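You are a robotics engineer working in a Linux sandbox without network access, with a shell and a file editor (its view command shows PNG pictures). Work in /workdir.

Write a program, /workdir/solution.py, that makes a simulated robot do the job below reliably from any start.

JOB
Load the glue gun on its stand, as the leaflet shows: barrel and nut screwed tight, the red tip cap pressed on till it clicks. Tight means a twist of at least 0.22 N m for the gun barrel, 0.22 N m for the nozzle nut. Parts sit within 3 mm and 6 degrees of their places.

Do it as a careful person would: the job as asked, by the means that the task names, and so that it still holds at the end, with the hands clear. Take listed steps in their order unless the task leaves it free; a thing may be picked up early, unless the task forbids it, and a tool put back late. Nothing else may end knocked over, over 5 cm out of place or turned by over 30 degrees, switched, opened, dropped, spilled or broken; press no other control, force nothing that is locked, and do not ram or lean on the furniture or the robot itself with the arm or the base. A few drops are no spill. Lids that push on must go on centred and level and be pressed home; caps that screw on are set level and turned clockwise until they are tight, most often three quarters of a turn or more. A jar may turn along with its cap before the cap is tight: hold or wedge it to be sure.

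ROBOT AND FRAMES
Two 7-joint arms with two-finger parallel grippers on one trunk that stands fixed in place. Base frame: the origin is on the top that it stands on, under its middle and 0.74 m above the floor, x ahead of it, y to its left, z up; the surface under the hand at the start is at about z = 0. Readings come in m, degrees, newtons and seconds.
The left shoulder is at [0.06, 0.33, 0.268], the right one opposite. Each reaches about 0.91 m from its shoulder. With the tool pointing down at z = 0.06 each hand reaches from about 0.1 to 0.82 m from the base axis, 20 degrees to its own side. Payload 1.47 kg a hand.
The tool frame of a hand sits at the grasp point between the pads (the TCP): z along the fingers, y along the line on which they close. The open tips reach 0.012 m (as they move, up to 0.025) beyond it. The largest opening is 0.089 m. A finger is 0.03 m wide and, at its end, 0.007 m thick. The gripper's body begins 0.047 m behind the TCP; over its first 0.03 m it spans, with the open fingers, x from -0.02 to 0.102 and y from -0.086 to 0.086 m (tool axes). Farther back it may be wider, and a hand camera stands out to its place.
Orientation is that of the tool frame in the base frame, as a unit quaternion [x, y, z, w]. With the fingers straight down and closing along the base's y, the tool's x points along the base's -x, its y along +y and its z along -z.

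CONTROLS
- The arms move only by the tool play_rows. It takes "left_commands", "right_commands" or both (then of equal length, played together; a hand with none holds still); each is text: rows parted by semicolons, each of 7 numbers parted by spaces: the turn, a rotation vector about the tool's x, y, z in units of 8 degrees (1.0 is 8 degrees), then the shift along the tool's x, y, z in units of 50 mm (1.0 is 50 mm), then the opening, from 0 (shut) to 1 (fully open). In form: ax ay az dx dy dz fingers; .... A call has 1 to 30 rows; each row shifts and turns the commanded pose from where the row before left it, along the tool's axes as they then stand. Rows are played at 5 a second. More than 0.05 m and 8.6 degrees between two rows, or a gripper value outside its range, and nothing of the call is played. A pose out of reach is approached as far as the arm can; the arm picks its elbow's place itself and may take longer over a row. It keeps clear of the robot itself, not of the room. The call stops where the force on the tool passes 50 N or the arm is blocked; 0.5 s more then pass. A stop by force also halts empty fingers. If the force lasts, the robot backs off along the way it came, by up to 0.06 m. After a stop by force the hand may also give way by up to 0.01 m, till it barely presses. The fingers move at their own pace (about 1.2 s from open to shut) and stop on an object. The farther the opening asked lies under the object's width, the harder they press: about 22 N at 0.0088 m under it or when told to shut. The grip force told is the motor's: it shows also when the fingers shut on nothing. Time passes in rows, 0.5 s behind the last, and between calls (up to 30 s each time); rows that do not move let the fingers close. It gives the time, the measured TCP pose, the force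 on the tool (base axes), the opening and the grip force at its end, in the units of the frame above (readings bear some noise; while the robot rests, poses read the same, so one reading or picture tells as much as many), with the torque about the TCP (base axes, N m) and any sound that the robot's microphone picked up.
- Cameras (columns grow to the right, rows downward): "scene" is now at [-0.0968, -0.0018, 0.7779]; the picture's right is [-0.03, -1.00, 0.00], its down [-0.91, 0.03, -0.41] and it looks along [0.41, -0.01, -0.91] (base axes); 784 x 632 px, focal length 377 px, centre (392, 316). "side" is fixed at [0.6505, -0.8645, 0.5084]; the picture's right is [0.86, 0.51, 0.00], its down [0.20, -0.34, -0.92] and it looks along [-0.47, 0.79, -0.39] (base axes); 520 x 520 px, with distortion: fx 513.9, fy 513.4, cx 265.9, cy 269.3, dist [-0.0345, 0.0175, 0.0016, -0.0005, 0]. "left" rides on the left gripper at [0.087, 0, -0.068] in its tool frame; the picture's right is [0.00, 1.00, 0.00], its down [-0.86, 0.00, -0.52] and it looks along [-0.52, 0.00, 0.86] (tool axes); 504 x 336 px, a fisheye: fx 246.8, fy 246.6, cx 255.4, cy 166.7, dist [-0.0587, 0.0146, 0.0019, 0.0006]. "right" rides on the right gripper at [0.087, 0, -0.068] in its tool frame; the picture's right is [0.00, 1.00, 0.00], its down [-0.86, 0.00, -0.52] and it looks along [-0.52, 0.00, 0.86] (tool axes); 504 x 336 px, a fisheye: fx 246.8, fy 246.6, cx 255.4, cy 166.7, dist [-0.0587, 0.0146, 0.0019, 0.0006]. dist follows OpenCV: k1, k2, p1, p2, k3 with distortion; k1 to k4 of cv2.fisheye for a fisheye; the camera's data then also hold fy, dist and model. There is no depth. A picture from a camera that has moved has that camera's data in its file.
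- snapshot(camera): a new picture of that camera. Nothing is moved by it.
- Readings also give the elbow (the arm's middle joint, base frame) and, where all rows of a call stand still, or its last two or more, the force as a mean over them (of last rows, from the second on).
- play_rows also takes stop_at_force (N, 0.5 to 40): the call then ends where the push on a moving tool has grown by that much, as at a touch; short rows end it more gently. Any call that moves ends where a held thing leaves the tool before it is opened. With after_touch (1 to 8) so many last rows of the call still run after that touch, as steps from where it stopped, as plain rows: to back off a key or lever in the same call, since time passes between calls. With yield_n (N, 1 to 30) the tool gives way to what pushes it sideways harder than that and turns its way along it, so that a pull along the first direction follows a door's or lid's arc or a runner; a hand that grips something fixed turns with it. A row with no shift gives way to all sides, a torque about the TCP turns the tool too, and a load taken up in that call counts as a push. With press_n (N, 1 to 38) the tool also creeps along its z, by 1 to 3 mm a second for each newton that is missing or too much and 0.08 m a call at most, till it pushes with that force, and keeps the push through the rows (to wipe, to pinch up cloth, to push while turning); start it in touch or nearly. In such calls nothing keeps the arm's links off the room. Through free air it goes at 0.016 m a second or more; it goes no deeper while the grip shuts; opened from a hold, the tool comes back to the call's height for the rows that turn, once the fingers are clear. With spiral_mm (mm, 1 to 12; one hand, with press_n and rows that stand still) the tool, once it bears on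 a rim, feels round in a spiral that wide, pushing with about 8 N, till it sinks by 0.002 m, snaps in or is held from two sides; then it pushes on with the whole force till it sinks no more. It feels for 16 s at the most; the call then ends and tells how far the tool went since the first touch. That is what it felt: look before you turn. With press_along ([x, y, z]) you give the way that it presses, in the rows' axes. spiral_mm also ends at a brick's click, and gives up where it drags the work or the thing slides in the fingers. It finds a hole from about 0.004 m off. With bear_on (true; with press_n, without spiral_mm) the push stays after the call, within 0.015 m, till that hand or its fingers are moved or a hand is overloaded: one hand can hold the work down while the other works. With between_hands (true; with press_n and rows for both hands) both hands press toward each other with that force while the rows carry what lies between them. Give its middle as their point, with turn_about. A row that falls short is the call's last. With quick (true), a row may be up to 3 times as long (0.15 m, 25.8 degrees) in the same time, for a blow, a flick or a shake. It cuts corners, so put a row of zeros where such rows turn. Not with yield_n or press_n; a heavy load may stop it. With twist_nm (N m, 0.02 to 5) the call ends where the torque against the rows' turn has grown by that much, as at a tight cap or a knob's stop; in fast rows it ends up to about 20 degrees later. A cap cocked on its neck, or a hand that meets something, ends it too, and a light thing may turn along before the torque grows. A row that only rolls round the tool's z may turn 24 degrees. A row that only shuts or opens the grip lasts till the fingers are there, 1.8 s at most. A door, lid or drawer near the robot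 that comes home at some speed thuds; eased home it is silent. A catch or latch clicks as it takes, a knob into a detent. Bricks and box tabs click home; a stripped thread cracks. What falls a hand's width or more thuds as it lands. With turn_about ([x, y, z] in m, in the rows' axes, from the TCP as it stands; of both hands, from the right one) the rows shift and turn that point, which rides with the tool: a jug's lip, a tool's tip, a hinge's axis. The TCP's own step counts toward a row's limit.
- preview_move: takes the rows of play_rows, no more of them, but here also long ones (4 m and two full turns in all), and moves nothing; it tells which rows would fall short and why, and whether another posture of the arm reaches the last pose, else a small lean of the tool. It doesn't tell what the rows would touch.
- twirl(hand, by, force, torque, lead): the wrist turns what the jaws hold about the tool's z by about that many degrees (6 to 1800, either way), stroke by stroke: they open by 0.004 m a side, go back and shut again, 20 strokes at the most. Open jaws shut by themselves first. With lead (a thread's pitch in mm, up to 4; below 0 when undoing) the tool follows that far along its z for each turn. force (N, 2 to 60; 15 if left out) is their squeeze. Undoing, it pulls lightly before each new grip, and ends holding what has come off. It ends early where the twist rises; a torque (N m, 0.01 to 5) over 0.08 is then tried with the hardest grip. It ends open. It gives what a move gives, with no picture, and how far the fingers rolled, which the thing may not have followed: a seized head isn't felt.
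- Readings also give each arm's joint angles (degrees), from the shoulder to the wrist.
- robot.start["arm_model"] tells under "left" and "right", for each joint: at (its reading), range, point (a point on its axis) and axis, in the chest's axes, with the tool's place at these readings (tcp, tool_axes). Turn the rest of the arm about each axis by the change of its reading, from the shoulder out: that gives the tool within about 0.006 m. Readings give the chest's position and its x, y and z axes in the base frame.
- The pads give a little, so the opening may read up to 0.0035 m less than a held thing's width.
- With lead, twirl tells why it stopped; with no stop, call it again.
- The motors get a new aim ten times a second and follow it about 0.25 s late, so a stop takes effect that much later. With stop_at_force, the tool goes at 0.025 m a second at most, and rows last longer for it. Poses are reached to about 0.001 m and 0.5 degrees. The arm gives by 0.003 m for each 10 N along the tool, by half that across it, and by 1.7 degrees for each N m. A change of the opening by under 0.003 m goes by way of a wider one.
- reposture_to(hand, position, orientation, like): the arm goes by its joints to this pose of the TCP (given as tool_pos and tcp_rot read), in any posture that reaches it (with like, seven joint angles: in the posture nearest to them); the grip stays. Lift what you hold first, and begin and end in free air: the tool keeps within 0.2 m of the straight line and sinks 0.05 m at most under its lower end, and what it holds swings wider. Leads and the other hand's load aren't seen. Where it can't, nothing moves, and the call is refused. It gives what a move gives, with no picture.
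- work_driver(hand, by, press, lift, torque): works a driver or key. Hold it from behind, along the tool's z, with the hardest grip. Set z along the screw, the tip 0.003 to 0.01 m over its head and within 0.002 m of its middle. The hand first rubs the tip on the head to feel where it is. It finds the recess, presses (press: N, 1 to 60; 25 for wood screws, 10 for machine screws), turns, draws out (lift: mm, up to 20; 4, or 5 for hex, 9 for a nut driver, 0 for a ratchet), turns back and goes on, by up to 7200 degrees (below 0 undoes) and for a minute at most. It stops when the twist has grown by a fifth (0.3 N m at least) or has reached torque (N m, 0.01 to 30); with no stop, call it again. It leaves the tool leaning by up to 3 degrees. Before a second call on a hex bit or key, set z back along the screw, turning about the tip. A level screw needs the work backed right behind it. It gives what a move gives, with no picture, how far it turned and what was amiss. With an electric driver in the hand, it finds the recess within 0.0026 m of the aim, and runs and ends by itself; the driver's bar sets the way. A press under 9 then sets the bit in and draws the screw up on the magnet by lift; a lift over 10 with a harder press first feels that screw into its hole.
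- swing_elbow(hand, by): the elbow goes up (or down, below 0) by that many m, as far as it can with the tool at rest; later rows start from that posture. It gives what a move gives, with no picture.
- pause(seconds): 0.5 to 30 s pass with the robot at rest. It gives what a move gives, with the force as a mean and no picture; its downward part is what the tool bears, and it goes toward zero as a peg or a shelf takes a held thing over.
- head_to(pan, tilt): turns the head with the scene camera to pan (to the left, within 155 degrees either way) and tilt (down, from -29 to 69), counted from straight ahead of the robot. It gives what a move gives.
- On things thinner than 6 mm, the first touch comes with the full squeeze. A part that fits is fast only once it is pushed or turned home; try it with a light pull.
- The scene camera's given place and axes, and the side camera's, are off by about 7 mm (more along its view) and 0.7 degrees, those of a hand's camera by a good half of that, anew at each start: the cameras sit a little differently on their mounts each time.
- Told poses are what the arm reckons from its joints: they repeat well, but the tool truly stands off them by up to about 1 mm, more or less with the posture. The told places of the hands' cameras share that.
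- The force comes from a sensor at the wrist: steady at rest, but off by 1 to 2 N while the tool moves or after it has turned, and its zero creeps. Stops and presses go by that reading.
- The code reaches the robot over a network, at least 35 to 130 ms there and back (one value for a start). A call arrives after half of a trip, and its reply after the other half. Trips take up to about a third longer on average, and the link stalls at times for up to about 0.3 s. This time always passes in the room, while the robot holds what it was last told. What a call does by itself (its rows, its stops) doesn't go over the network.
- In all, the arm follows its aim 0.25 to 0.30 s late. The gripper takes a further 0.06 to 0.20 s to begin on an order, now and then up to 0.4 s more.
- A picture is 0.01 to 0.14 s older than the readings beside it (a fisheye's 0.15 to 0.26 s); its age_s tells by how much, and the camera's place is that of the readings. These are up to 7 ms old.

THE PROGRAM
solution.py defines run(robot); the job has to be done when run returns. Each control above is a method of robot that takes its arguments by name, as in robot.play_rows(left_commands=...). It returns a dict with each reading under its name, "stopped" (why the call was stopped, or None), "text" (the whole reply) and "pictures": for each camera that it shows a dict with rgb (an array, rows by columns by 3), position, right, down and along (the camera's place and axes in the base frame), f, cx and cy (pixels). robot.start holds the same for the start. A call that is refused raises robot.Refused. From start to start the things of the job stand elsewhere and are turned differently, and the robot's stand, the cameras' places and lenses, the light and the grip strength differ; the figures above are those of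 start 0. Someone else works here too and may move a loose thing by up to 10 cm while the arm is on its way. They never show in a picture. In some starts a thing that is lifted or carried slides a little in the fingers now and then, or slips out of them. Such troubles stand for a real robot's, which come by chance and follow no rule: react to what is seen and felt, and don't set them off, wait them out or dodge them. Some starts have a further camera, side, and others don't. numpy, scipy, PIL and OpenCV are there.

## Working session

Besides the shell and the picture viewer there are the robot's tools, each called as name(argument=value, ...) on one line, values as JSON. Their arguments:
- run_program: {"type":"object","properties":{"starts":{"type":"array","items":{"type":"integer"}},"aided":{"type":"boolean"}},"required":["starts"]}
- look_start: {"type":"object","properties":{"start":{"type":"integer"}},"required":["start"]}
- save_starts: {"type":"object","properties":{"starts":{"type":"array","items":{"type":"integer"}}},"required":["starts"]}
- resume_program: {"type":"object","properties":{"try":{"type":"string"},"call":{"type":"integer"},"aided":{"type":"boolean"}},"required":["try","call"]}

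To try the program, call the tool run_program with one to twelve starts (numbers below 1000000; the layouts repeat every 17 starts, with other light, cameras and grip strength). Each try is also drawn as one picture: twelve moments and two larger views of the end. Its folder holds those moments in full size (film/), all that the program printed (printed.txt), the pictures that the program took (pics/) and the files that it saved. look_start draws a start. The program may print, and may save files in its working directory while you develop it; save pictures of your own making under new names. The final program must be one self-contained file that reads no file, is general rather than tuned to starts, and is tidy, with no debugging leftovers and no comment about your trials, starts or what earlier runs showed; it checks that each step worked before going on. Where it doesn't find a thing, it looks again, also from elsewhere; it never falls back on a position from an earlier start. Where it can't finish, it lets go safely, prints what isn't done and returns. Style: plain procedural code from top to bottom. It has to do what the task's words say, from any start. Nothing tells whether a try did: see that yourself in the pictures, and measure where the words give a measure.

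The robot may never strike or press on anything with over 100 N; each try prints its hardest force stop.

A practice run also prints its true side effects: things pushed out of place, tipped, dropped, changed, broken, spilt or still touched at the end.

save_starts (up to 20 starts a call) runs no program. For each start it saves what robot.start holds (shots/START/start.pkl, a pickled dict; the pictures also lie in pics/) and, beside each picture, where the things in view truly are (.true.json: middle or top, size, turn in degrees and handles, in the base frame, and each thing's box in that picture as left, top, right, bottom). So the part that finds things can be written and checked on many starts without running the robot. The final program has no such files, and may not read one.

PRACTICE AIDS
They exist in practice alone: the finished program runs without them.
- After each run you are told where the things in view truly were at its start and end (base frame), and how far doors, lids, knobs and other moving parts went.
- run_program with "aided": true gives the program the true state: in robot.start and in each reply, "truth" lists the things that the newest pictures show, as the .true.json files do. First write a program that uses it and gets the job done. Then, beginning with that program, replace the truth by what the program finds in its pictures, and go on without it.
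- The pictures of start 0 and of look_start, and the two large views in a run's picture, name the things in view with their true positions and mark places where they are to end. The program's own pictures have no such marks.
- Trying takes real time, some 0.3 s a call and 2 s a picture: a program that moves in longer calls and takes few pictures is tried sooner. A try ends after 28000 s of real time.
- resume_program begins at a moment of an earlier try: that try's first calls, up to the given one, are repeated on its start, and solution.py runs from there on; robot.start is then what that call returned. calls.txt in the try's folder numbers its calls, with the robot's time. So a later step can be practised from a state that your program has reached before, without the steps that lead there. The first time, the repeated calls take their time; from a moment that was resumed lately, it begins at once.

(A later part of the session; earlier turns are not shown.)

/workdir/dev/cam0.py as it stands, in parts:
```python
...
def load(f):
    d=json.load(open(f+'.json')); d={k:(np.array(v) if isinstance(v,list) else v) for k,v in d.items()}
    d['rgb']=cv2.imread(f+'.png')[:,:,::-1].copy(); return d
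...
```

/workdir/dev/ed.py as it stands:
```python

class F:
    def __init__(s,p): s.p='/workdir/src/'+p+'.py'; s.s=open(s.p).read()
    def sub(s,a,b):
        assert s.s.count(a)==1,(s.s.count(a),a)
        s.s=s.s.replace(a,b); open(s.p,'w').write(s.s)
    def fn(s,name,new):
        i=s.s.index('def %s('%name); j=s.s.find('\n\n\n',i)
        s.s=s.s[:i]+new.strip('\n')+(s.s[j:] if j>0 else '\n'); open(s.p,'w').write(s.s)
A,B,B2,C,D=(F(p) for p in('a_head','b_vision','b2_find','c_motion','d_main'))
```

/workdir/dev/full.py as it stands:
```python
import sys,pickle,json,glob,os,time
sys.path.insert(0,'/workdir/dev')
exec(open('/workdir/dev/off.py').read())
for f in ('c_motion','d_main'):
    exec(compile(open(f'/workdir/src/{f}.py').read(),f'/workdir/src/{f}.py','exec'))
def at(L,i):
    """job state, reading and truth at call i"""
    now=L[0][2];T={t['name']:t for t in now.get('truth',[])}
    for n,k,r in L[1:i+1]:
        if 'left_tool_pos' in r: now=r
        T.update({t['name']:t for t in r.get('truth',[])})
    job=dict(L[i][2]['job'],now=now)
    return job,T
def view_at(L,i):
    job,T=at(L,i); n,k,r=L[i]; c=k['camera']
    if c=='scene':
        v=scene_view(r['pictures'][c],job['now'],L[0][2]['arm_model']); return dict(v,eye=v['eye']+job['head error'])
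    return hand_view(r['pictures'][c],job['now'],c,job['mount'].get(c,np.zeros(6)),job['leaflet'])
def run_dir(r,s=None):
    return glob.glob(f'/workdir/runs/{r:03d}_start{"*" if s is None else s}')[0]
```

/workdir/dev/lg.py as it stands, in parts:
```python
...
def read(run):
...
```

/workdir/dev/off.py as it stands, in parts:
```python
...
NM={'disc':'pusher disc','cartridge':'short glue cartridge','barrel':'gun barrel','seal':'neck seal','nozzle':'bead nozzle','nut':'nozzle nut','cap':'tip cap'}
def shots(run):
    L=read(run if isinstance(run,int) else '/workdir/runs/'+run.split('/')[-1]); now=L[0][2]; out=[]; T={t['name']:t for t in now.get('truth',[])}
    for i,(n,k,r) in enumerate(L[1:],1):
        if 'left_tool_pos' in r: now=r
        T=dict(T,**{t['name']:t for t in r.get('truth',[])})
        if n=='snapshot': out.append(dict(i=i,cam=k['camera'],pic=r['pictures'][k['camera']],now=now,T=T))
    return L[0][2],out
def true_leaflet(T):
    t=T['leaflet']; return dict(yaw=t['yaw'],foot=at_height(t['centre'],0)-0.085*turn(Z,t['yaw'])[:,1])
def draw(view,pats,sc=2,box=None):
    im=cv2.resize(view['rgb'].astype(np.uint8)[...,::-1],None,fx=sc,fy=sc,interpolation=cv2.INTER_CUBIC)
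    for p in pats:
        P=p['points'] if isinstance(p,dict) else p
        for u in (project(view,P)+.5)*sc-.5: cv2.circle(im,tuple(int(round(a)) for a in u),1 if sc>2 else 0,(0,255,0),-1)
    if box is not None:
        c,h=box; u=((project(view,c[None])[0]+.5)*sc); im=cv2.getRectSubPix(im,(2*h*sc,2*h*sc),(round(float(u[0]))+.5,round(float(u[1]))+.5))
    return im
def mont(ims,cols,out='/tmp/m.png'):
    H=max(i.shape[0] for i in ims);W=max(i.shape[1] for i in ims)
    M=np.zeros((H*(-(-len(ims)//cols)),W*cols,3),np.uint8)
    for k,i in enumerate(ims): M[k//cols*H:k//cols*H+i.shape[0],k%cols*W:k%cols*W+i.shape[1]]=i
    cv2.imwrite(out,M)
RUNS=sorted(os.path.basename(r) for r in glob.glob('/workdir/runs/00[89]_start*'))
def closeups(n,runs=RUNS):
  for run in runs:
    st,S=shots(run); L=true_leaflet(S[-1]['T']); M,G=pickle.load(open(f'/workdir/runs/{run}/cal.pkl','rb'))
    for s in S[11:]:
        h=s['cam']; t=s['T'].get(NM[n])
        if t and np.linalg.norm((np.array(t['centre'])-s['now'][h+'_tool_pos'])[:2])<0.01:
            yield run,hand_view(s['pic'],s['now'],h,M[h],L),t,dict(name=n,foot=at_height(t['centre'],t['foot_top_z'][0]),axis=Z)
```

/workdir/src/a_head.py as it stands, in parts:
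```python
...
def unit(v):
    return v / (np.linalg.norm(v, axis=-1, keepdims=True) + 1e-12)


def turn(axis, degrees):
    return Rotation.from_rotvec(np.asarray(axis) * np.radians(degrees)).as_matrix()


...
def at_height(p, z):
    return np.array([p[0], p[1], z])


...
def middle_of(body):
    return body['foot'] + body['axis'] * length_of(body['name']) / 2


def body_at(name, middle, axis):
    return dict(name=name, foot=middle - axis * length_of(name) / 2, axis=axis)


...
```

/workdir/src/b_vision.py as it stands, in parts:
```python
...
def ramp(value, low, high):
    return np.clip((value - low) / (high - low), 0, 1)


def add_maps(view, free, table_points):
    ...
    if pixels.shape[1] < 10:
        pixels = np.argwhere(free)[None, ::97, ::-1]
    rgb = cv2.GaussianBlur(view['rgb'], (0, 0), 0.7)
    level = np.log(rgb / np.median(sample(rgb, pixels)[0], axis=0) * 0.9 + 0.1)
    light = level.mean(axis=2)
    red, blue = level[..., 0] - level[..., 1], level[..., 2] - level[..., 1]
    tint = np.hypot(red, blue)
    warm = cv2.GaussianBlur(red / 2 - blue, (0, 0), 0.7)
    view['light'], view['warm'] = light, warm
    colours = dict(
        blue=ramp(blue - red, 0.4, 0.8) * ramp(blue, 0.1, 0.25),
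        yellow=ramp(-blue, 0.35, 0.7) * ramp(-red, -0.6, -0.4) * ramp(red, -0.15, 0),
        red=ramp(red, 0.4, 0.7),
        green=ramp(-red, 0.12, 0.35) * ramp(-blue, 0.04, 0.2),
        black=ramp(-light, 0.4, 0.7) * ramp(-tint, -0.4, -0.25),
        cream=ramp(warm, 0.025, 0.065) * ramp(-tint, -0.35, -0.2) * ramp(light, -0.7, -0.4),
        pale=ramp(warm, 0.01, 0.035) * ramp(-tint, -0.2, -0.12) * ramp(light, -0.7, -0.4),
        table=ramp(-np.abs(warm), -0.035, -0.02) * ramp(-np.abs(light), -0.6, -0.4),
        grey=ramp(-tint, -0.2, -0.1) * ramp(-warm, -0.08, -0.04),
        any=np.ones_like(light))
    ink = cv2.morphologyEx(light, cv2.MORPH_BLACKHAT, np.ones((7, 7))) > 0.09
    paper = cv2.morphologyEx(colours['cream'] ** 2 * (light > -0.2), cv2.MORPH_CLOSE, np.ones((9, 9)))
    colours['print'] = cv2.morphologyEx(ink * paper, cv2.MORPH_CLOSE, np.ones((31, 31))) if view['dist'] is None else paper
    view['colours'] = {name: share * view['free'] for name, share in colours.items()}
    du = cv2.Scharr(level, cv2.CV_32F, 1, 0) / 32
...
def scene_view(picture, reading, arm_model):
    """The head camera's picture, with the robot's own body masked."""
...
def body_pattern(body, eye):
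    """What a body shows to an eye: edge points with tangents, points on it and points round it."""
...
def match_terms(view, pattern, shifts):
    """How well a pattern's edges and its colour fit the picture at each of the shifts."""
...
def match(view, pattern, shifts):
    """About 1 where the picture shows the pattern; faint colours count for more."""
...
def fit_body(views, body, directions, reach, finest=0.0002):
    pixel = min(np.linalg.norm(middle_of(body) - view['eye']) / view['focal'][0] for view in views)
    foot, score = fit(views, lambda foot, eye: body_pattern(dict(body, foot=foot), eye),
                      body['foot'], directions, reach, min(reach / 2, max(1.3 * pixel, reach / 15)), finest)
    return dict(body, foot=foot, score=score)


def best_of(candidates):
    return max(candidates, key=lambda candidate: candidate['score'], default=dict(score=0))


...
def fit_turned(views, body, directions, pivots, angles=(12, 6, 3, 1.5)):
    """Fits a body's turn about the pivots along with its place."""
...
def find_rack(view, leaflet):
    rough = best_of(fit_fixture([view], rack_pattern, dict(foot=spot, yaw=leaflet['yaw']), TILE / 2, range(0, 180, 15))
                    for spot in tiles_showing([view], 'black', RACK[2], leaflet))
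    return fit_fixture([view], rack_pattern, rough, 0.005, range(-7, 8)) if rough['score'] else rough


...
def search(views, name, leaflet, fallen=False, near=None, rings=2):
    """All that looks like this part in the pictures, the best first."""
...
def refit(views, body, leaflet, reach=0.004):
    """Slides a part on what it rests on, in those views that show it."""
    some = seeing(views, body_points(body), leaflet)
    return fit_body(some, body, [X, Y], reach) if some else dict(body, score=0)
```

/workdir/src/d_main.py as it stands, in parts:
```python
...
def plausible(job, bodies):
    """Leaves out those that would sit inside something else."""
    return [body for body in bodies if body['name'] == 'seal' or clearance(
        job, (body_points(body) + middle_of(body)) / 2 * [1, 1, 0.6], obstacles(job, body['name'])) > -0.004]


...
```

run_program(starts=[0,14,2,12], aided=true)

```text
start 0: the program ran to its end; ended at 651 s after 213 calls; force stops 0; side effects: none; picture: runs/011_start0/film.png
truly, at the start (base frame, m): pusher disc middle [0.275, -0.24, 0.009], turned 161.0 degrees; short glue cartridge middle [0.201, 0.069, 0.051], turned 149.0 degrees; neck seal middle [0.472, -0.192, 0.021], turned -57.0 degrees; bead nozzle middle [0.431, -0.132, 0.034], turned 26.0 degrees; gun barrel middle [0.127, -0.159, 0.05], turned 91.0 degrees; nozzle nut middle [0.369, -0.034, 0.015], turned 4.0 degrees; tip cap middle [0.353, -0.279, 0.01], turned -79.0 degrees; leaflet middle [0.543, 0.029, 0.133], turned -51.0 degrees
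truly, at the end (base frame, m): pusher disc middle [0.282, -0.114, 0.061], turned 151.0 degrees; short glue cartridge middle [0.282, -0.114, 0.103], turned 113.0 degrees; neck seal middle [0.282, -0.114, 0.144], turned 79.0 degrees; bead nozzle middle [0.431, -0.132, 0.034], turned 26.0 degrees; gun barrel middle [0.281, -0.115, 0.091], turned 79.0 degrees; nozzle nut middle [0.369, -0.034, 0.015], turned 4.0 degrees; tip cap middle [0.353, -0.279, 0.01], turned -79.0 degrees
Stopped: the nozzle won't go on. Not done: nozzle, nut, cap.

start 14: the program ran to its end; ended at 418 s after 162 calls; force stops 0; side effects: none; picture: runs/011_start14/film.png
truly, at the start (base frame, m): pusher disc middle [0.156, 0.197, 0.009], turned -159.0 degrees; short glue cartridge middle [0.189, -0.229, 0.051], turned 45.0 degrees; neck seal middle [0.471, -0.196, 0.015], turned -52.0 degrees; bead nozzle middle [0.156, -0.066, 0.008], turned 56.0 degrees; gun barrel middle [0.21, 0.029, 0.05], turned -44.0 degrees; nozzle nut middle [0.402, -0.075, 0.015], turned -90.0 degrees; tip cap middle [0.47, -0.286, 0.01], turned -109.0 degrees; leaflet middle [0.506, 0.086, 0.133], turned -46.0 degrees
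truly, at the end (base frame, m): pusher disc middle [0.281, -0.114, 0.061], turned 101.0 degrees; short glue cartridge middle [0.281, -0.114, 0.103], turned 62.0 degrees; neck seal middle [0.281, -0.114, 0.144], turned 34.0 degrees; bead nozzle middle [0.156, -0.066, 0.008], turned 56.0 degrees; gun barrel middle [0.281, -0.115, 0.091], turned -102.0 degrees; nozzle nut middle [0.402, -0.075, 0.015], turned -90.0 degrees; tip cap middle [0.47, -0.286, 0.01], turned -109.0 degrees
Stopped: neither hand gets there. Not done: nozzle, nut, cap.

start 2: the program ran to its end; ended at 502 s after 159 calls; force stops 0; side effects: none; picture: runs/011_start2/film.png
truly, at the start (base frame, m): pusher disc middle [0.391, -0.08, 0.009], turned -102.0 degrees; short glue cartridge middle [0.144, -0.212, 0.051], turned 131.0 degrees; neck seal middle [0.482, -0.208, 0.015], turned -46.0 degrees; bead nozzle middle [0.349, -0.031, 0.034], turned 64.0 degrees; gun barrel middle [0.19, 0.036, 0.05], turned 3.0 degrees; nozzle nut middle [0.535, -0.325, 0.015], turned 168.0 degrees; tip cap middle [0.369, -0.185, 0.01], turned 144.0 degrees; leaflet middle [0.503, 0.086, 0.133], turned -43.0 degrees
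truly, at the end (base frame, m): pusher disc middle [0.282, -0.114, 0.061], turned -45.0 degrees; short glue cartridge middle [0.282, -0.114, 0.103], turned 121.0 degrees; neck seal middle [0.482, -0.208, 0.015], turned -46.0 degrees; bead nozzle middle [0.349, -0.031, 0.034], turned 64.0 degrees; gun barrel middle [0.332, 0.085, 0.027], turned 50.0 degrees; nozzle nut middle [0.535, -0.325, 0.015], turned 168.0 degrees; tip cap middle [0.369, -0.185, 0.01], turned 144.0 degrees
Stopped: neither hand gets there. Not done: barrel, seal, nozzle, nut, cap.

start 12: the program ran to its end; ended at 579 s after 209 calls; force stops 0; side effects: none; picture: runs/011_start12/film.png
truly, at the start (base frame, m): pusher disc middle [0.606, 0.271, 0.009], turned -53.0 degrees; short glue cartridge middle [0.366, 0.268, 0.051], turned -133.0 degrees; neck seal middle [0.245, -0.035, 0.027], turned -135.0 degrees; bead nozzle middle [0.33, -0.039, 0.034], turned -38.0 degrees; gun barrel middle [0.481, 0.215, 0.05], turned -101.0 degrees; nozzle nut middle [0.233, 0.03, 0.015], turned -64.0 degrees; tip cap middle [0.175, 0.237, 0.01], turned -6.0 degrees; leaflet middle [0.562, -0.014, 0.133], turned -133.0 degrees
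truly, at the end (base frame, m): pusher disc middle [0.31, 0.143, 0.061], turned -74.0 degrees; short glue cartridge middle [0.31, 0.143, 0.103], turned 161.0 degrees; neck seal middle [0.31, 0.142, 0.144], turned -62.0 degrees; bead nozzle middle [0.31, 0.142, 0.181], turned -31.0 degrees; gun barrel middle [0.31, 0.143, 0.091], turned -151.0 degrees; nozzle nut middle [0.31, 0.143, 0.147], turned 108.0 degrees; tip cap middle [0.31, 0.142, 0.213], turned 47.0 degrees
The glue gun is loaded.
```

```bash
cd /workdir; cat > dev/tr.sh <<'EOF'
# tr.sh run start from to
awk -v a=$3 -v b=$4 '{ if (match($0,/#[0-9]+/)) n=substr($0,RSTART+1,RLENGTH-1)+0; if (n>=a && n<=b) print }' /workdir/runs/$(printf %03d $1)_start$2/trace.txt | grep -v " picture " | sed -e "s/play_rows //; s/'stop_at_force'/sf/; s/stopped in row//; s/the force on the tool changed by as much as was asked.*/TOUCH/; s/  *cpu [0-9]$//; s/ None *$//" | cut -c1-${5:-190}
EOF
grep do_step runs/011_start0/trace.txt; sh dev/tr.sh 11 0 120 160 | head -30; echo; grep do_step runs/011_start14/trace.txt; grep -v picture runs/011_start14/trace.txt | tail -42 | cut -c1-200 | head -8; echo; grep do_step runs/011_start2/trace.txt;  sh dev/tr.sh 11 2 46 120 | head -50
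```

```text
#47 t=100 do_step  disc -> None  cpu 3
#65 t=132 do_step  cartridge -> None  cpu 7
#85 t=245 do_step  barrel -> None  cpu 6
#132 t=338 do_step  seal -> None  cpu 7
    #121 t=324 {sf: 5} [164.0 80.5 25.9] F [0.1, 0.2, 0.1] w 0.0355 0.1
#123 t=326 take  seal -> True | held {seal [-0.8 -0.0 25.9] axis:[-2.8 0.0 -1000.0] score:0.7631}
#124 t=326 choose  -> <right [282.0 -114.0 167.0] roll 0 pitch 0 cost 0.3 room 104>
#126 t=329 check_hold  -> True | held {seal [-0.8 -0.0 25.9] axis:[-2.8 0.0 -1000.0] score:0.7631}
    #127 t=331 {sf: 4} [281.8 -113.8 183.8] F [-0.3, -0.1, 0.1] w 0.022 21.7
    #128 t=333 {sf: 8} [281.7 -113.7 176.6] F [0.1, 0.2, 0.0] w 0.022 22.1  6 (right hand): TOUCH
    #129 t=336 {'press_n': 15} [282.3 -113.1 166.4] F [-4.7, -4.0, 14.6] w 0.022 21.9
#129 t=336 lower_home  -> True
#132 t=338 height_on_gun  seal -> -0.001687
#132 t=338 do_step  seal ->
#133 t=338 choose  -> <right [431.0 -131.0 43.0] roll -70 pitch 0 cost 2.7 room 12>
#136 t=345 choose  -> <right [435.0 -130.0 43.0] roll -80 pitch 0 cost 2.9 room 11>
#138 t=351 take  nozzle -> False | held
#142 t=360 settle {nozzle [430.3 -131.1 0.0] score:0.6283} -> {nozzle [430.3 -131.1 0.0] score:0.6283}
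#142 t=360 inspect  nozzle [431.0 -131.4 33.2] -> True {nozzle [430.3 -131.1 0.0] score:0.6283} cpu 14
#143 t=360 choose  -> <right [430.0 -131.0 43.0] roll -70 pitch 0 cost 2.5 room 13>
#145 t=382 take  nozzle -> False | held
#149 t=391 settle {nozzle [430.4 -131.0 0.0] score:0.6696} -> {nozzle [430.4 -131.0 0.0] score:0.6701}
#149 t=391 inspect  nozzle [430.3 -131.1 33.2] -> True {nozzle [430.4 -131.0 0.0] score:0.6701} cpu 12
#150 t=391 choose  -> <right [430.0 -131.0 43.0] roll -70 pitch 0 cost 2.5 room 13>
#152 t=410 take  nozzle -> False | held
#156 t=419 settle {nozzle [430.5 -131.0 0.0] score:0.6654} -> {nozzle [430.4 -131.0 0.0] score:0.6651}
#156 t=419 inspect  nozzle [430.4 -131.0 33.2] -> True {nozzle [430.4 -131.0 0.0] score:0.6651} cpu 12
#157 t=419 choose  -> <right [430.0 -131.0 43.0] roll -70 pitch 0 cost 2.5 room 13>
#159 t=439 take  nozzle -> False | held

#100 t=228 do_step  disc -> None  cpu 12
#118 t=261 do_step  cartridge -> None  cpu 7
#138 t=375 do_step  barrel -> None  cpu 7
#160 t=414 do_step  seal -> None  cpu 3
    #96 t=223 play_rows {'stop_at_force': 4} [276.0 -119.8 94.9] F [0.1, 0.3, -0.1] w 0.0348 28.2 None  
    #97 t=226 play_rows {'stop_at_force': 8} [276.4 -119.2 79.4] F [-0.2, -0.2, 0.6] w 0.0348 27.8 stopped in row 11 (right hand): the force on the tool changed by as much as was asked; the  
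#97 t=226 lower_home  -> True  cpu 0
#100 t=228 height_on_gun  disc -> -0.001156  cpu 0
#100 t=228 do_step  disc -> None  cpu 12
#101 t=228 choose  -> <right [189.0 -230.0 70.0] roll -10 pitch 0 cost 3.4 room 44>  cpu 0
#104 t=235 choose  -> <right [188.0 -230.0 70.0] roll -10 pitch 0 cost 3.4 room 43>  cpu 0
    #108 t=247 play_rows {'stop_at_force': 5} [188.0 -228.9 70.2] F [0.0, -0.2, -0.2] w 0.0536 0.0 None  

#47 t=101 do_step  disc -> None  cpu 3
#108 t=194 do_step  cartridge -> None  cpu 16
#47 t=101 height_on_gun  disc -> -0.0001777
#47 t=101 do_step  disc ->
    #48 right hand would fall short: row 10 (row 10: joint 2, 4 at its end (1 is at the shoulder); short by 0.021 m and 0.0 degrees; another posture of the arm reaches the last p
    #52 left hand would fall short: row 10 (row 10: the arm would meet the other arm; short by 0.243 m and 0.0 degrees; no clear posture reaches the last pose from here; it does 
    #53 left hand would fall short: row 10 (row 10: the arm would meet the other arm; short by 0.152 m and 0.0 degrees; another posture of the arm reaches the last pose)
    #54 left hand would fall short: row 10 (row 10: the arm would meet the other arm; short by 0.255 m and 0.0 degrees; another posture of the arm reaches the last pose)
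    #55 left hand would fall short: row 10 (row 10: the arm would meet the other arm; short by 0.228 m and 0.0 degrees; no clear posture reaches the last pose from here; it does 
    #56 left hand would fall short: row 10 (row 10: the arm would meet the other arm; short by 0.108 m and 0.0 degrees; another posture of the arm reaches the last pose)
    #57 left hand would fall short: row 10 (row 10: the arm would meet the other arm; short by 0.148 m and 0.0 degrees; another posture of the arm reaches the last pose)
    #58 left hand would fall short: row 9, 10 (row 9: the arm would meet the other arm; short by 0.018 m and 12.0 degrees; another posture of the arm reaches the last pose)
    #59 left hand would fall short: row 10 (row 10: the arm would meet the other arm; short by 0.246 m and 0.0 degrees; another posture of the arm reaches the last pose)
    #60 left hand would fall short: row 10 (row 10: the arm would meet the other arm; short by 0.26 m and 0.0 degrees; no clear posture reaches the last pose from here; it does w
#61 t=112 choose  -> <left [154.0 -210.0 68.0] roll 89 pitch 25 cost 13.5 room 24>
    #64 left hand would fall short: row 10 (row 10: the arm would meet the other arm; short by 0.245 m and 0.0 degrees; no clear posture reaches the last pose from here; it does 
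    #65 left hand would fall short: row 10 (row 10: the arm would meet the other arm; short by 0.154 m and 1.0 degrees; another posture of the arm reaches the last pose)
    #66 left hand would fall short: row 10 (row 10: the arm would meet the other arm; short by 0.257 m and 0.0 degrees; another posture of the arm reaches the last pose)
    #67 left hand would fall short: row 10 (row 10: the arm would meet the other arm; short by 0.23 m and 0.0 degrees; no clear posture reaches the last pose from here; it does w
    #68 left hand would fall short: row 10 (row 10: the arm would meet the other arm; short by 0.11 m and 0.0 degrees; another posture of the arm reaches the last pose)
    #69 left hand would fall short: row 5, 6, 7, 8, 9, 10 (row 5: the arm would meet the other arm; short by 0.0 m and 4.0 degrees; another posture of the arm reaches the last po
    #73 right hand would fall short: row 10 (row 10: joint 2, 4 at its end (1 is at the shoulder); short by 0.023 m and 0.0 degrees; another posture of the arm reaches the last p
    #74 right hand would fall short: row 10 (row 10: joint 2, 4 at its end (1 is at the shoulder); short by 0.023 m and 0.0 degrees; another posture of the arm reaches the last p
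#75 t=130 choose  -> <right [154.0 -213.0 68.0] roll -56 pitch 25 cost 9.5 room 36>
    #79 t=138 {sf: 5} [155.4 -213.2 68.0] F [0.4, 0.0, 0.2] w 0.0536 0.1
#81 t=140 take  cartridge -> True | held {cartridge [18.6 -0.0 66.8] axis:[-421.9 0.0 -906.7] score:0.9912}
#82 t=140 choose  -> <right [332.0 -319.0 68.0] roll -29 pitch 25 cost 2.1 room 67>
    #84 t=149 {sf: 3} [333.1 -318.6 68.8] F [-0.1, 0.1, 0.1] w 0.04 27.2  20 (right hand): TOUCH
#86 t=152 put_down  -> [323.0 -313.6 51.4]
#90 t=160 settle {cartridge [323.0 -313.8 0.0] score:1.179} -> {cartridge [323.0 -313.8 0.0] score:1.178}
#90 t=160 inspect  cartridge [323.0 -313.6 51.4] -> True {cartridge [323.0 -313.8 0.0] score:1.178}
#91 t=160 choose  -> <right [323.0 -314.0 70.0] roll 30 pitch 0 cost 0.4 room 77>
#94 t=169 choose  -> <right [323.0 -314.0 70.0] roll 30 pitch 0 cost 0.4 room 78>
    #98 t=181 {sf: 5} [322.7 -313.5 69.2] F [-0.1, 0.2, -0.2] w 0.0541 0.1
#100 t=182 take  cartridge -> True | held {cartridge [0.4 0.0 69.4] axis:[-2.5 0.0 -1000.0] score:0.8975}
#101 t=182 choose  -> <right [281.0 -114.0 121.0] roll -0 pitch 0 cost 0.4 room 71>
#103 t=186 check_hold  -> True | held {cartridge [0.4 0.0 69.4] axis:[-2.5 0.0 -1000.0] score:0.8975}
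    #104 t=188 {sf: 4} [281.3 -114.1 143.1] F [0.2, 0.1, -1.5] w 0.0396 27.2
    #105 t=191 {sf: 8} [281.7 -113.3 121.6] F [-0.6, -0.3, 0.6] w 0.0396 27.0  14 (right hand): TOUCH
#105 t=191 lower_home  -> True
#108 t=194 height_on_gun  cartridge -> -0.001548
#108 t=194 do_step  cartridge -> None  cpu 16
#109 t=194 choose  -> <right [190.0 36.0 82.0] roll -20 pitch 0 cost 0.5 room 64>
#112 t=200 choose  -> <right [190.0 36.0 82.0] roll -20 pitch 0 cost 0.5 room 64>
    #116 t=211 {sf: 5} [189.2 35.8 81.5] F [0.1, -0.1, 0.4] w 0.0655 0.0
#118 t=213 take  barrel -> True | held {barrel [0.4 0.0 81.6] axis:[2.7 -0.0 -1000.0] score:1}
#119 t=213 choose  -> <right [281.0 -114.0 123.0] roll -0 pitch 0 cost 0.4 room 83>
    #120 t=215 {} [209.9 4.1 260.6] F [1.2, -0.9, 0.0] w 0.0 14.7  8 (right hand): the held thing left the tool; the commanded pose is now the  
```

```bash
cd /workdir && sh dev/tr.sh 11 14 29 95 | grep -v choose; echo; sh dev/tr.sh 11 2 121 200 150| grep -v "fall short"; sh dev/tr.sh 11 2 121 200 100| grep "fall short" | cut -c9-| sort | uniq -c | sort -rn | head; cat > /tmp/a.py <<'EOF'
exec(open('/workdir/dev/full.py').read())
L=read(run_dir(11,0))
ims=[]
for i in (135,138,140,142,145):
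    job,T=at(L,i); v=view_at(L,i); c=np.array(T[NM['nozzle']]['centre']); b=dict(name='nozzle',foot=at_height(c,0),axis=Z)
    f=fit_body([v],b,[X,Y],0.002); P=body_pattern(f,v['eye'])
    print(i,(f['foot']-b['foot'])*1000,f['score'],match_terms(v,P,np.zeros((1,3))))
    ims.append(draw(v,[],4,(c,45))); ims.append(draw(dict(v,rgb=np.dstack([np.clip(128+v['warm']*2000,0,255)]*3)),[P],4,(c,45)))
mont(ims[::2]+ims[1::2],5)
EOF
OMP_NUM_THREADS=1 python3 /tmp/a.py
```

```text
#32 t=103 settle {nozzle [184.4 -83.0 10.9] axis:[-859.6 496.3 -121.9] score:0.7658} -> {nozzle [182.7 -85.2 10.9] axis:[-818.0 562.2 -121.9] score:1.034}
#32 t=103 inspect  nozzle [156.1 -66.7 6.9] -> True {nozzle [182.7 -85.2 10.9] axis:[-818.0 562.2 -121.9] score:1.034} cpu 14
#32 t=103 locate  nozzle view -> None  cpu 33
#32 t=103 survey  ->
{[440.0 19.2 0.0] yaw:-45.5 score:0.2235}
{[479.2 -199.1 0.0] yaw:-45 score:0.6561}
{left:{[281.4 -114.5 0.0] yaw:134.9} right:{[280.9 -115.0 0.0] yaw:135.3}}
{left:[-6.7 0.2 12.4 -2.3 -2.1 -5.5] right:[0.6 -1.5 -5.0 -5.1 2.5 0.6]}
{disc [155.4 197.2 0.0] score:0.8565}
{cap [470.3 -285.8 0.0] score:0.9412}
{nut [402.0 -75.2 0.0] score:1.072}
{seal [473.5 -198.6 12.0] score:0.66}
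{cartridge [188.5 -229.8 0.0] score:0.9551}
{barrel [209.4 28.6 0.0] score:0.6709}
{nozzle [182.7 -85.2 10.9] axis:[-818.0 562.2 -121.9] score:1.034} cpu 49
    #33 right hand would fall short: row 9 (row 9: the arm would meet the other arm; short by 0.011 m and 3.0 degrees; another posture of the arm reaches the last pose)
    #37 right hand would fall short: row 4, 5, 6, 7, 8, 9, 10 (row 4: the arm would meet the other arm; short by 0.0 m and 12.0 degrees; another posture of the arm reaches the la
    #38 right hand would fall short: row 10 (row 10: the arm would meet the other arm; short by 0.162 m and 0.0 degrees; another posture of the arm reaches the last pose)
    #39 right hand would fall short: row 10 (row 10: the arm would meet the other arm; short by 0.265 m and 0.0 degrees; another posture of the arm reaches the last pose)
    #40 right hand would fall short: row 10 (row 10: the arm would meet the other arm; short by 0.169 m and 0.0 degrees; another posture of the arm reaches the last pose)
    #44 left hand would fall short: row 10 (row 10: joint 2, 4 at its end (1 is at the shoulder); short by 0.03 m and 0.0 degrees; another posture of the arm reaches the last pos
    #45 left hand would fall short: row 10 (row 10: joint 2, 4 at its end (1 is at the shoulder); short by 0.03 m and 0.0 degrees; another posture of the arm reaches the last pos
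    #46 left hand would fall short: row 10 (row 10: joint 2, 4 at its end (1 is at the shoulder); short by 0.03 m and 0.0 degrees; another posture of the arm reaches the last pos
    #47 left hand would fall short: row 10 (row 10: joint 2, 4 at its end (1 is at the shoulder); short by 0.03 m and 0.0 degrees; another posture of the arm reaches the last pos
    #52 t=144 {sf: 5} [152.1 188.7 29.6] F [0.1, 0.0, 0.0] w 0.0476 0.1
#54 t=146 take  disc -> True | held {disc [-4.0 0.0 30.8] axis:[423.3 -0.0 -906.0] score:1.178}
    #55 left hand would fall short: row 10 (row 10: the arm would meet the other arm; short by 0.19 m and 0.0 degrees; another posture of the arm reaches the last pose)
    #56 left hand would fall short: row 10 (row 10: the arm would meet the other arm; short by 0.301 m and 0.0 degrees; another posture of the arm reaches the last pose)
    #60 t=161 {sf: 3} [125.7 -146.3 29.7] F [-0.2, -0.1, 0.5] w 0.0335 27.9  19 (left hand): TOUCH
#62 t=163 put_down  -> [122.1 -155.0 8.6]
#66 t=166 settle {disc [122.5 -154.7 0.0] score:1.226} -> {disc [122.5 -154.7 0.0] score:1.226}
#66 t=166 inspect  disc [122.1 -155.0 8.6] -> True {disc [122.5 -154.7 0.0] score:1.226}
    #67 left hand would fall short: row 2, 3, 4, 5, 6, 7, 8, 9, 10 (row 2: the arm would meet the other arm; short by 0.001 m and 14.0 degrees; another posture of the arm reaches
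    #68 left hand would fall short: row 2, 3, 4, 5, 6, 7, 8, 9, 10 (row 2: the arm would meet the other arm; short by 0.001 m and 4.0 degrees; another posture of the arm reaches 
    #69 left hand would fall short: row 2, 3, 4, 5, 6, 7, 8, 9, 10 (row 2: the arm would meet the other arm; short by 0.001 m and 8.0 degrees; another posture of the arm reaches 
#78 t=187 take  disc -> False | held
#82 t=198 settle {disc [181.7 -153.2 0.0] score:1.19} -> {disc [181.7 -153.2 0.0] score:1.19}
#82 t=198 inspect  disc [122.5 -154.7 8.5] -> True {disc [181.7 -153.2 0.0] score:1.19}
    #90 t=215 {sf: 5} [176.4 -149.2 26.8] F [-0.1, 0.0, 0.1] w 0.048 0.1
#92 t=216 take  disc -> True | held {disc [6.8 0.0 26.9] axis:[-3.8 0.0 -1000.0] score:1.515}
#95 t=221 check_hold  -> True | held {disc [6.8 0.0 26.9] axis:[-3.8 0.0 -1000.0] score:1.515}

#124 t=224 settle {barrel [218.5 -110.1 27.2] axis:[707.1 707.1 0.0] score:0.5149} -> {barrel [218.5 -110.1 27.2] axis:[707.1 707.1 0.0] score:0.5146}
#124 t=224 inspect  barrel [209.9 4.1 260.6] -> False None cpu 25
#132 t=295 settle {barrel [324.9 -120.3 27.2] axis:[707.1 707.1 0.0] score:0.4027} -> {barrel [324.8 -120.2 27.2] axis:[707.1 707.1 0.0] score:0.4024}
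#132 t=295 inspect  barrel [249.7 -84.4 27.2] -> False None cpu 27
#139 t=338 settle {barrel [6.8 254.5 99.7] axis:[-0.0 -0.0 -1000.0] score:0.35} -> {barrel [1.8 253.6 99.7] axis:[-0.0 -0.0 -1000.0] score:0.4099}
#139 t=338 inspect  barrel [166.4 349.1 49.9] -> False None cpu 17
#145 t=373 settle {barrel [429.9 -292.7 99.7] axis:[-0.0 -0.0 -1000.0] score:0.3352} -> {barrel [429.9 -292.7 99.7] axis:[-0.0 -0.0 -1000.0] score:0.1
#145 t=373 inspect  barrel [280.0 -396.0 0.0] -> False None cpu 22
#149 t=405 settle {barrel [241.1 -47.3 27.2] axis:[-965.9 -258.8 0.0] score:0.5489} -> {barrel [240.9 -47.4 27.2] axis:[-958.8 -284.0 0.0] score:0.322
#149 t=405 inspect  barrel [233.5 -201.4 0.0] -> False None cpu 25
#153 t=441 settle {barrel [299.9 123.2 27.2] axis:[707.1 -707.1 0.0] score:0.7437} -> {barrel [295.2 117.7 27.2] axis:[760.4 -649.4 0.0] score:0.4837}
#153 t=441 inspect  barrel [369.9 -55.1 0.0] -> False None cpu 24
#157 t=475 settle {barrel [221.8 -104.9 27.2] axis:[707.1 707.1 0.0] score:0.6051} -> {barrel [221.8 -104.9 27.2] axis:[707.1 707.1 0.0] score:0.6047}
#157 t=475 inspect  barrel [223.6 81.3 0.0] -> True {barrel [221.8 -104.9 27.2] axis:[707.1 707.1 0.0] score:0.6047} cpu 23
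#157 t=475 locate  barrel -> None  cpu 174
135 [3.33 2.56 0.  ] 0.4704772216091582 (array([0.2]), array([0.54], dtype=float32), array([0.05], dtype=float32))
138 [-0.47  1.59  0.  ] 0.18697593246271807 (array([0.34]), array([0.15], dtype=float32), array([0.], dtype=float32))
140 [3.33 2.44 0.  ] 0.39236680717968875 (array([0.19]), array([0.47], dtype=float32), array([0.06], dtype=float32))
142 [-1.    0.56  0.  ] 1.0396117358928088 (array([0.43]), array([1.], dtype=float32), array([0.], dtype=float32))
145 [3.33 2.56 0.  ] 0.4163118753845687 (array([0.22]), array([0.46], dtype=float32), array([0.04], dtype=float32))
```

View /tmp/m.png

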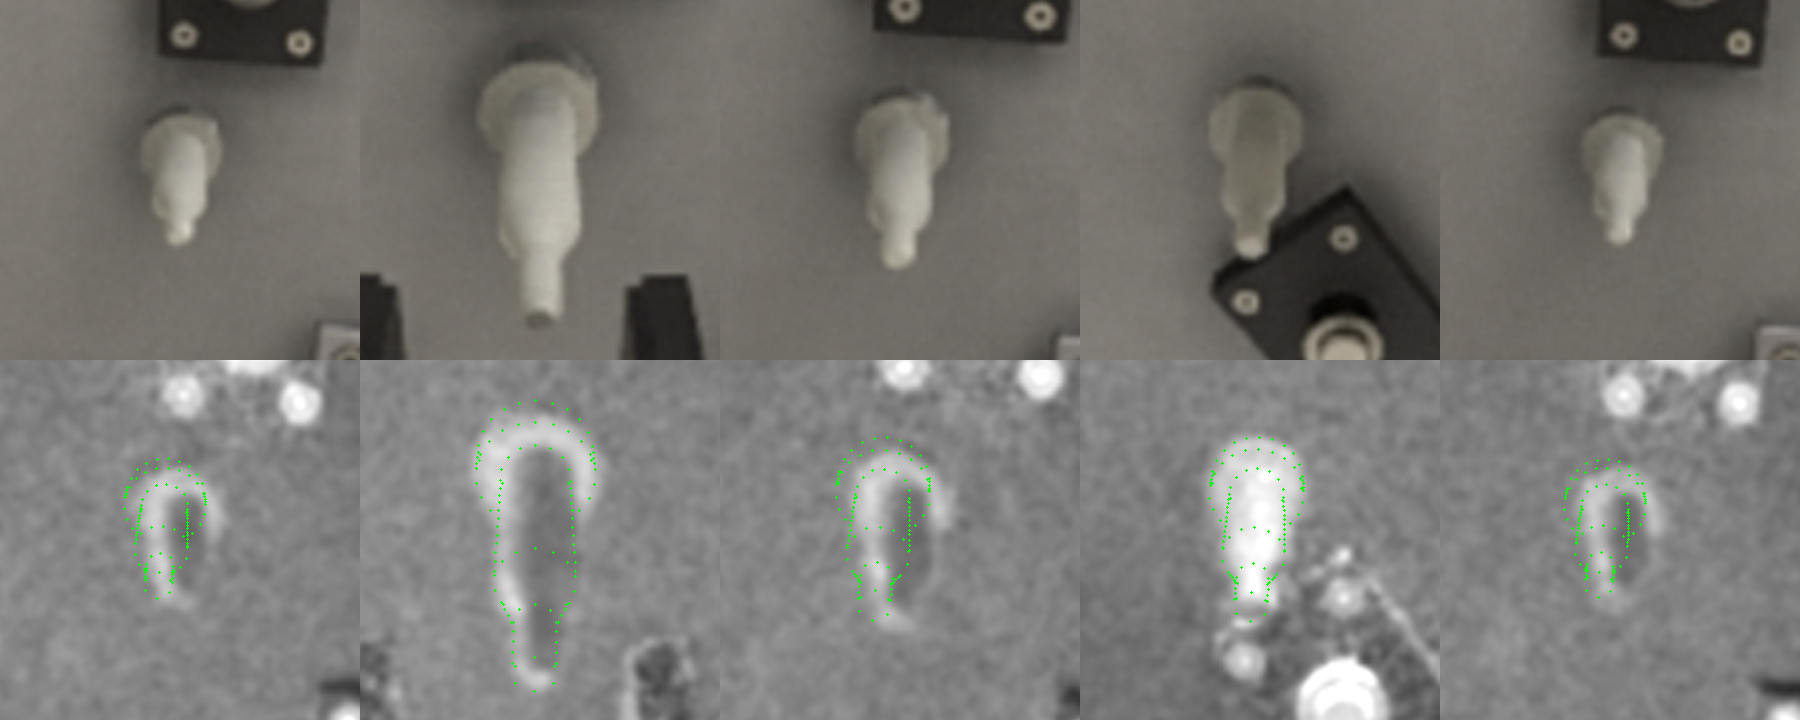

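```bash
cd /workdir && cat > /tmp/a.py <<'EOF'
exec(open('/workdir/dev/full.py').read())
L=read(run_dir(11,2))
ims=[]
for i in range(118,len(L)):
    for t in L[i][2].get('truth',[]):
        if t['name']=='gun barrel' and L[i][0]=='snapshot': print(i,at(L,i)[0]['now']['time'],t['centre'],t['yaw'],t['tilt'],t['size'])
for i in (122,124,151,153):
    v=view_at(L,i); ims.append(draw(v,[],1))
for i,(n,k,r) in enumerate(L):
    if i>100 and k.get('camera')=='scene': v=view_at(L,i); ims.append(cv2.resize(draw(v,[],1)[150:486,140:644],(504,336))); print(i)
mont(ims,3)
EOF
OMP_NUM_THREADS=1 python3 /tmp/a.py
```

```text
118 212.6 [0.19, 0.036, 0.05] 3.0 0 [0.054, 0.054, 0.1]
122 218.1 [0.332, 0.085, 0.027] 50.0 91 [0.054, 0.054, 0.1]
124 224.2 [0.332, 0.085, 0.027] 50.0 91 [0.054, 0.054, 0.1]
127 252.7 [0.332, 0.085, 0.027] 50.0 91 [0.054, 0.054, 0.1]
130 288.9 [0.332, 0.085, 0.027] 50.0 91 [0.054, 0.054, 0.1]
132 295.0 [0.332, 0.085, 0.027] 50.0 91 [0.054, 0.054, 0.1]
137 331.4 [0.332, 0.085, 0.027] 50.0 91 [0.054, 0.054, 0.1]
139 337.5 [0.332, 0.085, 0.027] 50.0 91 [0.054, 0.054, 0.1]
143 366.6 [0.332, 0.085, 0.027] 50.0 91 [0.054, 0.054, 0.1]
145 372.7 [0.332, 0.085, 0.027] 50.0 91 [0.054, 0.054, 0.1]
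147 398.8 [0.332, 0.085, 0.027] 50.0 91 [0.054, 0.054, 0.1]
149 404.9 [0.332, 0.085, 0.027] 50.0 91 [0.054, 0.054, 0.1]
151 434.9 [0.332, 0.085, 0.027] 50.0 91 [0.054, 0.054, 0.1]
153 441.0 [0.332, 0.085, 0.027] 50.0 91 [0.054, 0.054, 0.1]
155 469.1 [0.332, 0.085, 0.027] 50.0 91 [0.054, 0.054, 0.1]
157 475.2 [0.332, 0.085, 0.027] 50.0 91 [0.054, 0.054, 0.1]
127
```

View /tmp/m.png

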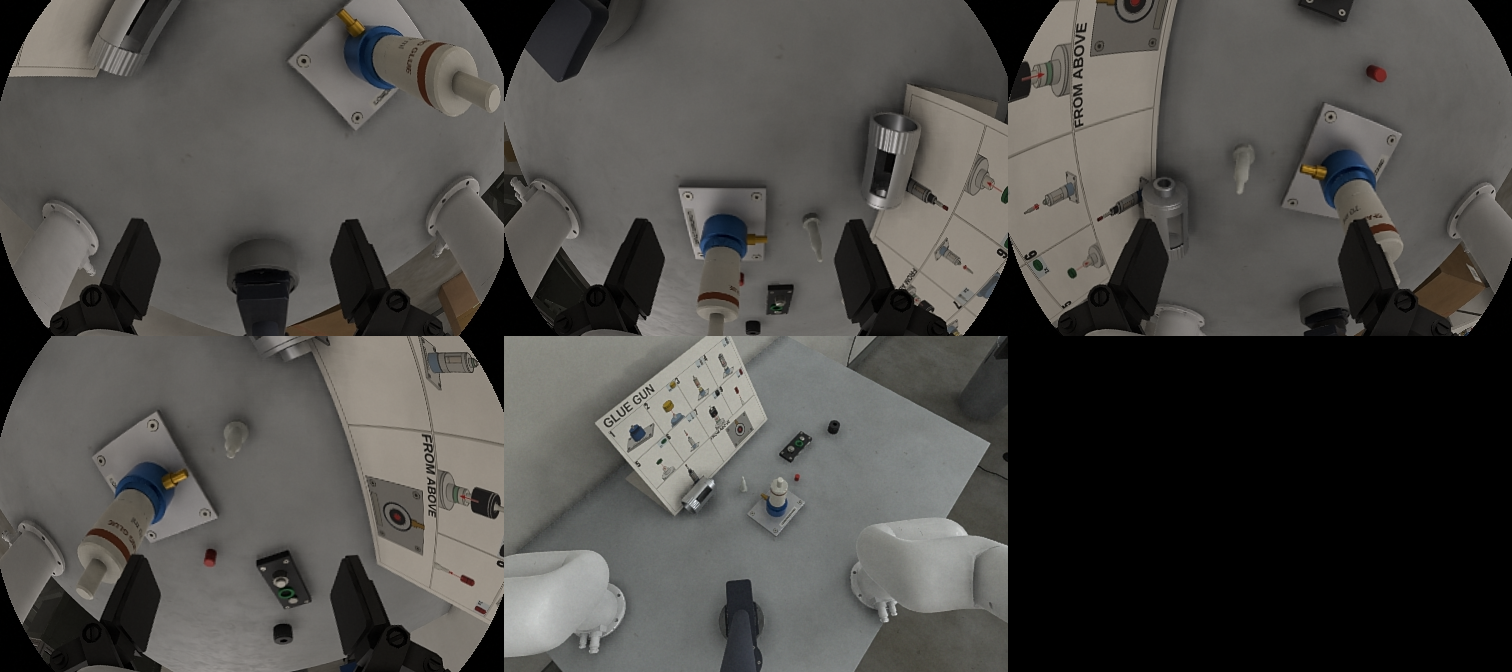

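```bash
cd /workdir && python3 - <<'EOF'
exec(open('dev/ed.py').read())
B.sub("        pale=ramp(warm, 0.01, 0.035) * ramp(-tint, -0.2, -0.12) * ramp(light, -0.7, -0.4),",
"        pale=np.maximum(ramp(warm, 0.01, 0.035), 0.6 * gleam) * ramp(-tint, -0.2, -0.12) * ramp(light, -0.7, -0.4),")
B.sub("    view['light'], view['warm'] = light, warm\n","    gleam = ramp(cv2.morphologyEx(light, cv2.MORPH_TOPHAT, np.ones((13, 13) if view['dist'] is None else (35, 35))), 0.1, 0.25)\n    view['light'], view['warm'] = light, warm\n")
EOF
cat > dev/t_noz.py <<'EOF'
exec(open('/workdir/dev/full.py').read())
name=sys.argv[2]
for run in RUNS[int(sys.argv[1])::2]:
    st,S=shots(run); T=S[0]['T']; L=true_leaflet(T); L['foot']-=0.009*turn(Z,L['yaw'])[:,1]
    if NM[name] not in T: continue
    v=scene_view(S[0]['pic'],S[0]['now'],st['arm_model']); c=np.array(T[NM[name]]['centre'])
    M,G=pickle.load(open(f'/workdir/runs/{run}/cal.pkl','rb')); g=at_height(G['right'],0)
    job=dict(leaflet=L,stand=dict(foot=g,yaw=L['yaw']),rack=find_rack(v,L),fitted=[],loose={n:dict(name=n,foot=at_height(T[m]['centre'],0),axis=Z) for n,m in NM.items() if m in T})
    def tf(F): return '%.2f/%.2f'%(best_of(f for f in F if np.linalg.norm((middle_of(f)-c)[:2])<0.02)['score'],best_of(f for f in F if np.linalg.norm((middle_of(f)-c)[:2])>0.035)['score'])
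    out=[tf(plausible(job,search([v],name,L)))]
    for r,hv,t,b in closeups(name,[run]):
        f=refit([hv],b,L); e=refit([hv],dict(b,colour='any'),L)
        out.append(tf(plausible(job,search([hv],name,L,near=c)))+' e%.1f any %.2f e%.1f'%(np.linalg.norm(f['foot']-b['foot'])*1000,e['score'],np.linalg.norm(e['foot']-b['foot'])*1000))
    print(run[9:],' | '.join(out),flush=True)
EOF
export OMP_NUM_THREADS=1; python3 dev/t_noz.py 0 nozzle & python3 dev/t_noz.py 1 nozzle; wait
cat > /tmp/a.py <<'EOF'
exec(open('/workdir/dev/full.py').read())
L=read(run_dir(11,0))
for i in (135,138,140,142,145):
    job,T=at(L,i); v=view_at(L,i); c=np.array(T[NM['nozzle']]['centre']); b=dict(name='nozzle',foot=at_height(c,0),axis=Z)
    for col in('pale','any'):
        f=fit_body([v],dict(b,colour=col),[X,Y],0.004); print(i,(f['foot']-b['foot'])*1000,'%.2f'%f['score'],end=' ')
    print()
L=read(run_dir(11,2))
for i in (124,127,151):
    job,T=at(L,i); v=view_at(L,i); c=np.array(T[NM['barrel']]['centre'])
    for s in(1,-1):
        f=fit_turned([v],fit_body([v],body_at('barrel',c,s*unit(np.array([.72,-.69,0]))),[X,Y],0.01),[X,Y],[Z],(3,1.5)); print(i,(middle_of(f)-c)*1000,f['axis'],'%.2f'%f['score'],match_terms(v,body_pattern(f,v['eye']),np.zeros((1,3))),len(plausible(job,[f])))
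job,T=at(L,127);v=view_at(L,127)
for f in search([v],'barrel',job['leaflet'],True)[:8]: print(middle_of(f)*1000,f['axis'],f['score'],len(plausible(job,[f])))
EOF
python3 /tmp/a.py
```

```text
0 0.59/0.50 | 0.94/0.47 e1.2 any 0.88 e1.2 | 0.94/0.32 e0.1 any 0.91 e0.3
14 0.55/0.48 | 0.45/0.51 e4.9 any 0.29 e4.7 | 0.42/0.35 e3.6 any 0.27 e5.2
16 0.63/0.46 | 0.94/0.45 e0.6 any 0.84 e0.6 | 1.06/0.35 e0.1 any 0.99 e0.1
8 0.54/0.48 | 0.75/0.46 e0.8 any 0.52 e0.8 | 0.88/0.36 e0.6 any 0.73 e0.6
1 0.62/0.51 | 0.90/0.51 e0.7 any 0.83 e0.7 | 0.98/0.43 e0.5 any 0.90 e0.6
10 0.68/0.53 | 0.83/0.63 e1.1 any 0.69 e1.1 | 1.01/0.57 e0.9 any 0.96 e0.8
11 0.55/0.52 | 0.82/0.32 e1.3 any 0.70 e1.3 | 0.84/0.30 e0.1 any 0.78 e0.1
12 0.83/0.56 | 0.92/0.43 e0.9 any 0.80 e0.9 | 1.01/0.28 e0.5 any 0.96 e0.5
13 0.57/0.47 | 0.79/0.25 e0.9 any 0.61 e1.0 | 1.07/0.22 e1.1 any 1.04 e1.1
2 0.71/0.55 | 0.80/0.37 e0.8 any 0.65 e0.8 | 0.98/0.52 e0.1 any 0.88 e0.1
3 0.00/0.54 | 0.91/0.27 e0.9 any 0.83 e0.9 | 0.92/0.16 e0.2 any 0.85 e0.2
32 0.68/0.50 | 0.77/0.37 e3.8 any 0.54 e3.8 | 0.97/0.32 e0.4 any 0.85 e0.4
4 0.68/0.48 | 0.98/0.34 e0.8 any 1.09 e0.6 | 1.02/0.43 e0.4 any 1.25 e0.3
5 0.60/0.61 | 0.99/0.30 e1.0 any 0.87 e1.1 | 1.00/0.18 e0.4 any 0.93 e0.3
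6 0.76/0.49 | 0.95/0.69 e1.0 any 0.85 e1.0 | 0.92/0.38 e0.2 any 0.86 e0.1
9 0.50/0.51 | 0.81/0.71 e1.1 any 0.62 e1.1 | 0.91/0.48 e0.9 any 0.79 e0.9
135 [-1.74  0.58  0.  ] 1.03 135 [-1.74  0.58  0.  ] 1.15 
138 [-1.12  1.22  0.  ] 0.98 138 [-1.12  1.22  0.  ] 1.17 
140 [-1.47  0.74  0.  ] 1.01 140 [-1.35  0.61  0.  ] 1.14 
142 [-0.98  0.61  0.  ] 1.04 142 [-0.98  0.61  0.  ] 0.94 
145 [-1.59  0.43  0.  ] 1.01 145 [-1.59  0.43  0.  ] 1.13 
124 [0.47 0.47 0.  ] [ 0.77 -0.63  0.  ] 0.85 (array([0.39]), array([1.], dtype=float32), array([0.81], dtype=float32)) 1
124 [-8.58  7.66  0.  ] [-0.77  0.63  0.  ] 0.56 (array([0.25]), array([1.], dtype=float32), array([0.8], dtype=float32)) 1
127 [0.74 0.09 0.  ] [ 0.77 -0.63  0.  ] 0.68 (array([0.31]), array([1.], dtype=float32), array([0.86], dtype=float32)) 1
127 [ 3.08 12.05  0.  ] [-0.77  0.63  0.  ] 0.39 (array([0.18]), array([0.98], dtype=float32), array([0.73], dtype=float32)) 1
151 [0.92 0.76 0.  ] [ 0.76 -0.65  0.  ] 0.91 (array([0.41]), array([1.], dtype=float32), array([0.68], dtype=float32)) 1
151 [ 4.37 -2.57  0.  ] [-0.77  0.63  0.  ] 0.61 (array([0.28]), array([1.], dtype=float32), array([0.65], dtype=float32)) 1
[-97.39  26.23  27.2 ] [0. 1. 0.] 0.6065908516607285 1
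[-97.36  26.22  27.2 ] [0. 1. 0.] 0.6059894221537304 1
[249.7  -84.35  27.2 ] [0.71 0.71 0.  ] 0.5474557426977467 1
[ 468.15 -184.1    27.2 ] [-0.71  0.71  0.  ] 0.5280933064751157 0
[  65.73 -275.28   49.85] [-0. -0. -1.] 0.5150502837754891 0
[  65.9  -275.42   49.85] [-0. -0. -1.] 0.513893098096512 0
[ 458.28 -196.75   27.2 ] [-0.71  0.71  0.  ] 0.5114092471387913 0
[146.22 323.83  49.85] [-0. -0. -1.] 0.5033383142392692 1
```

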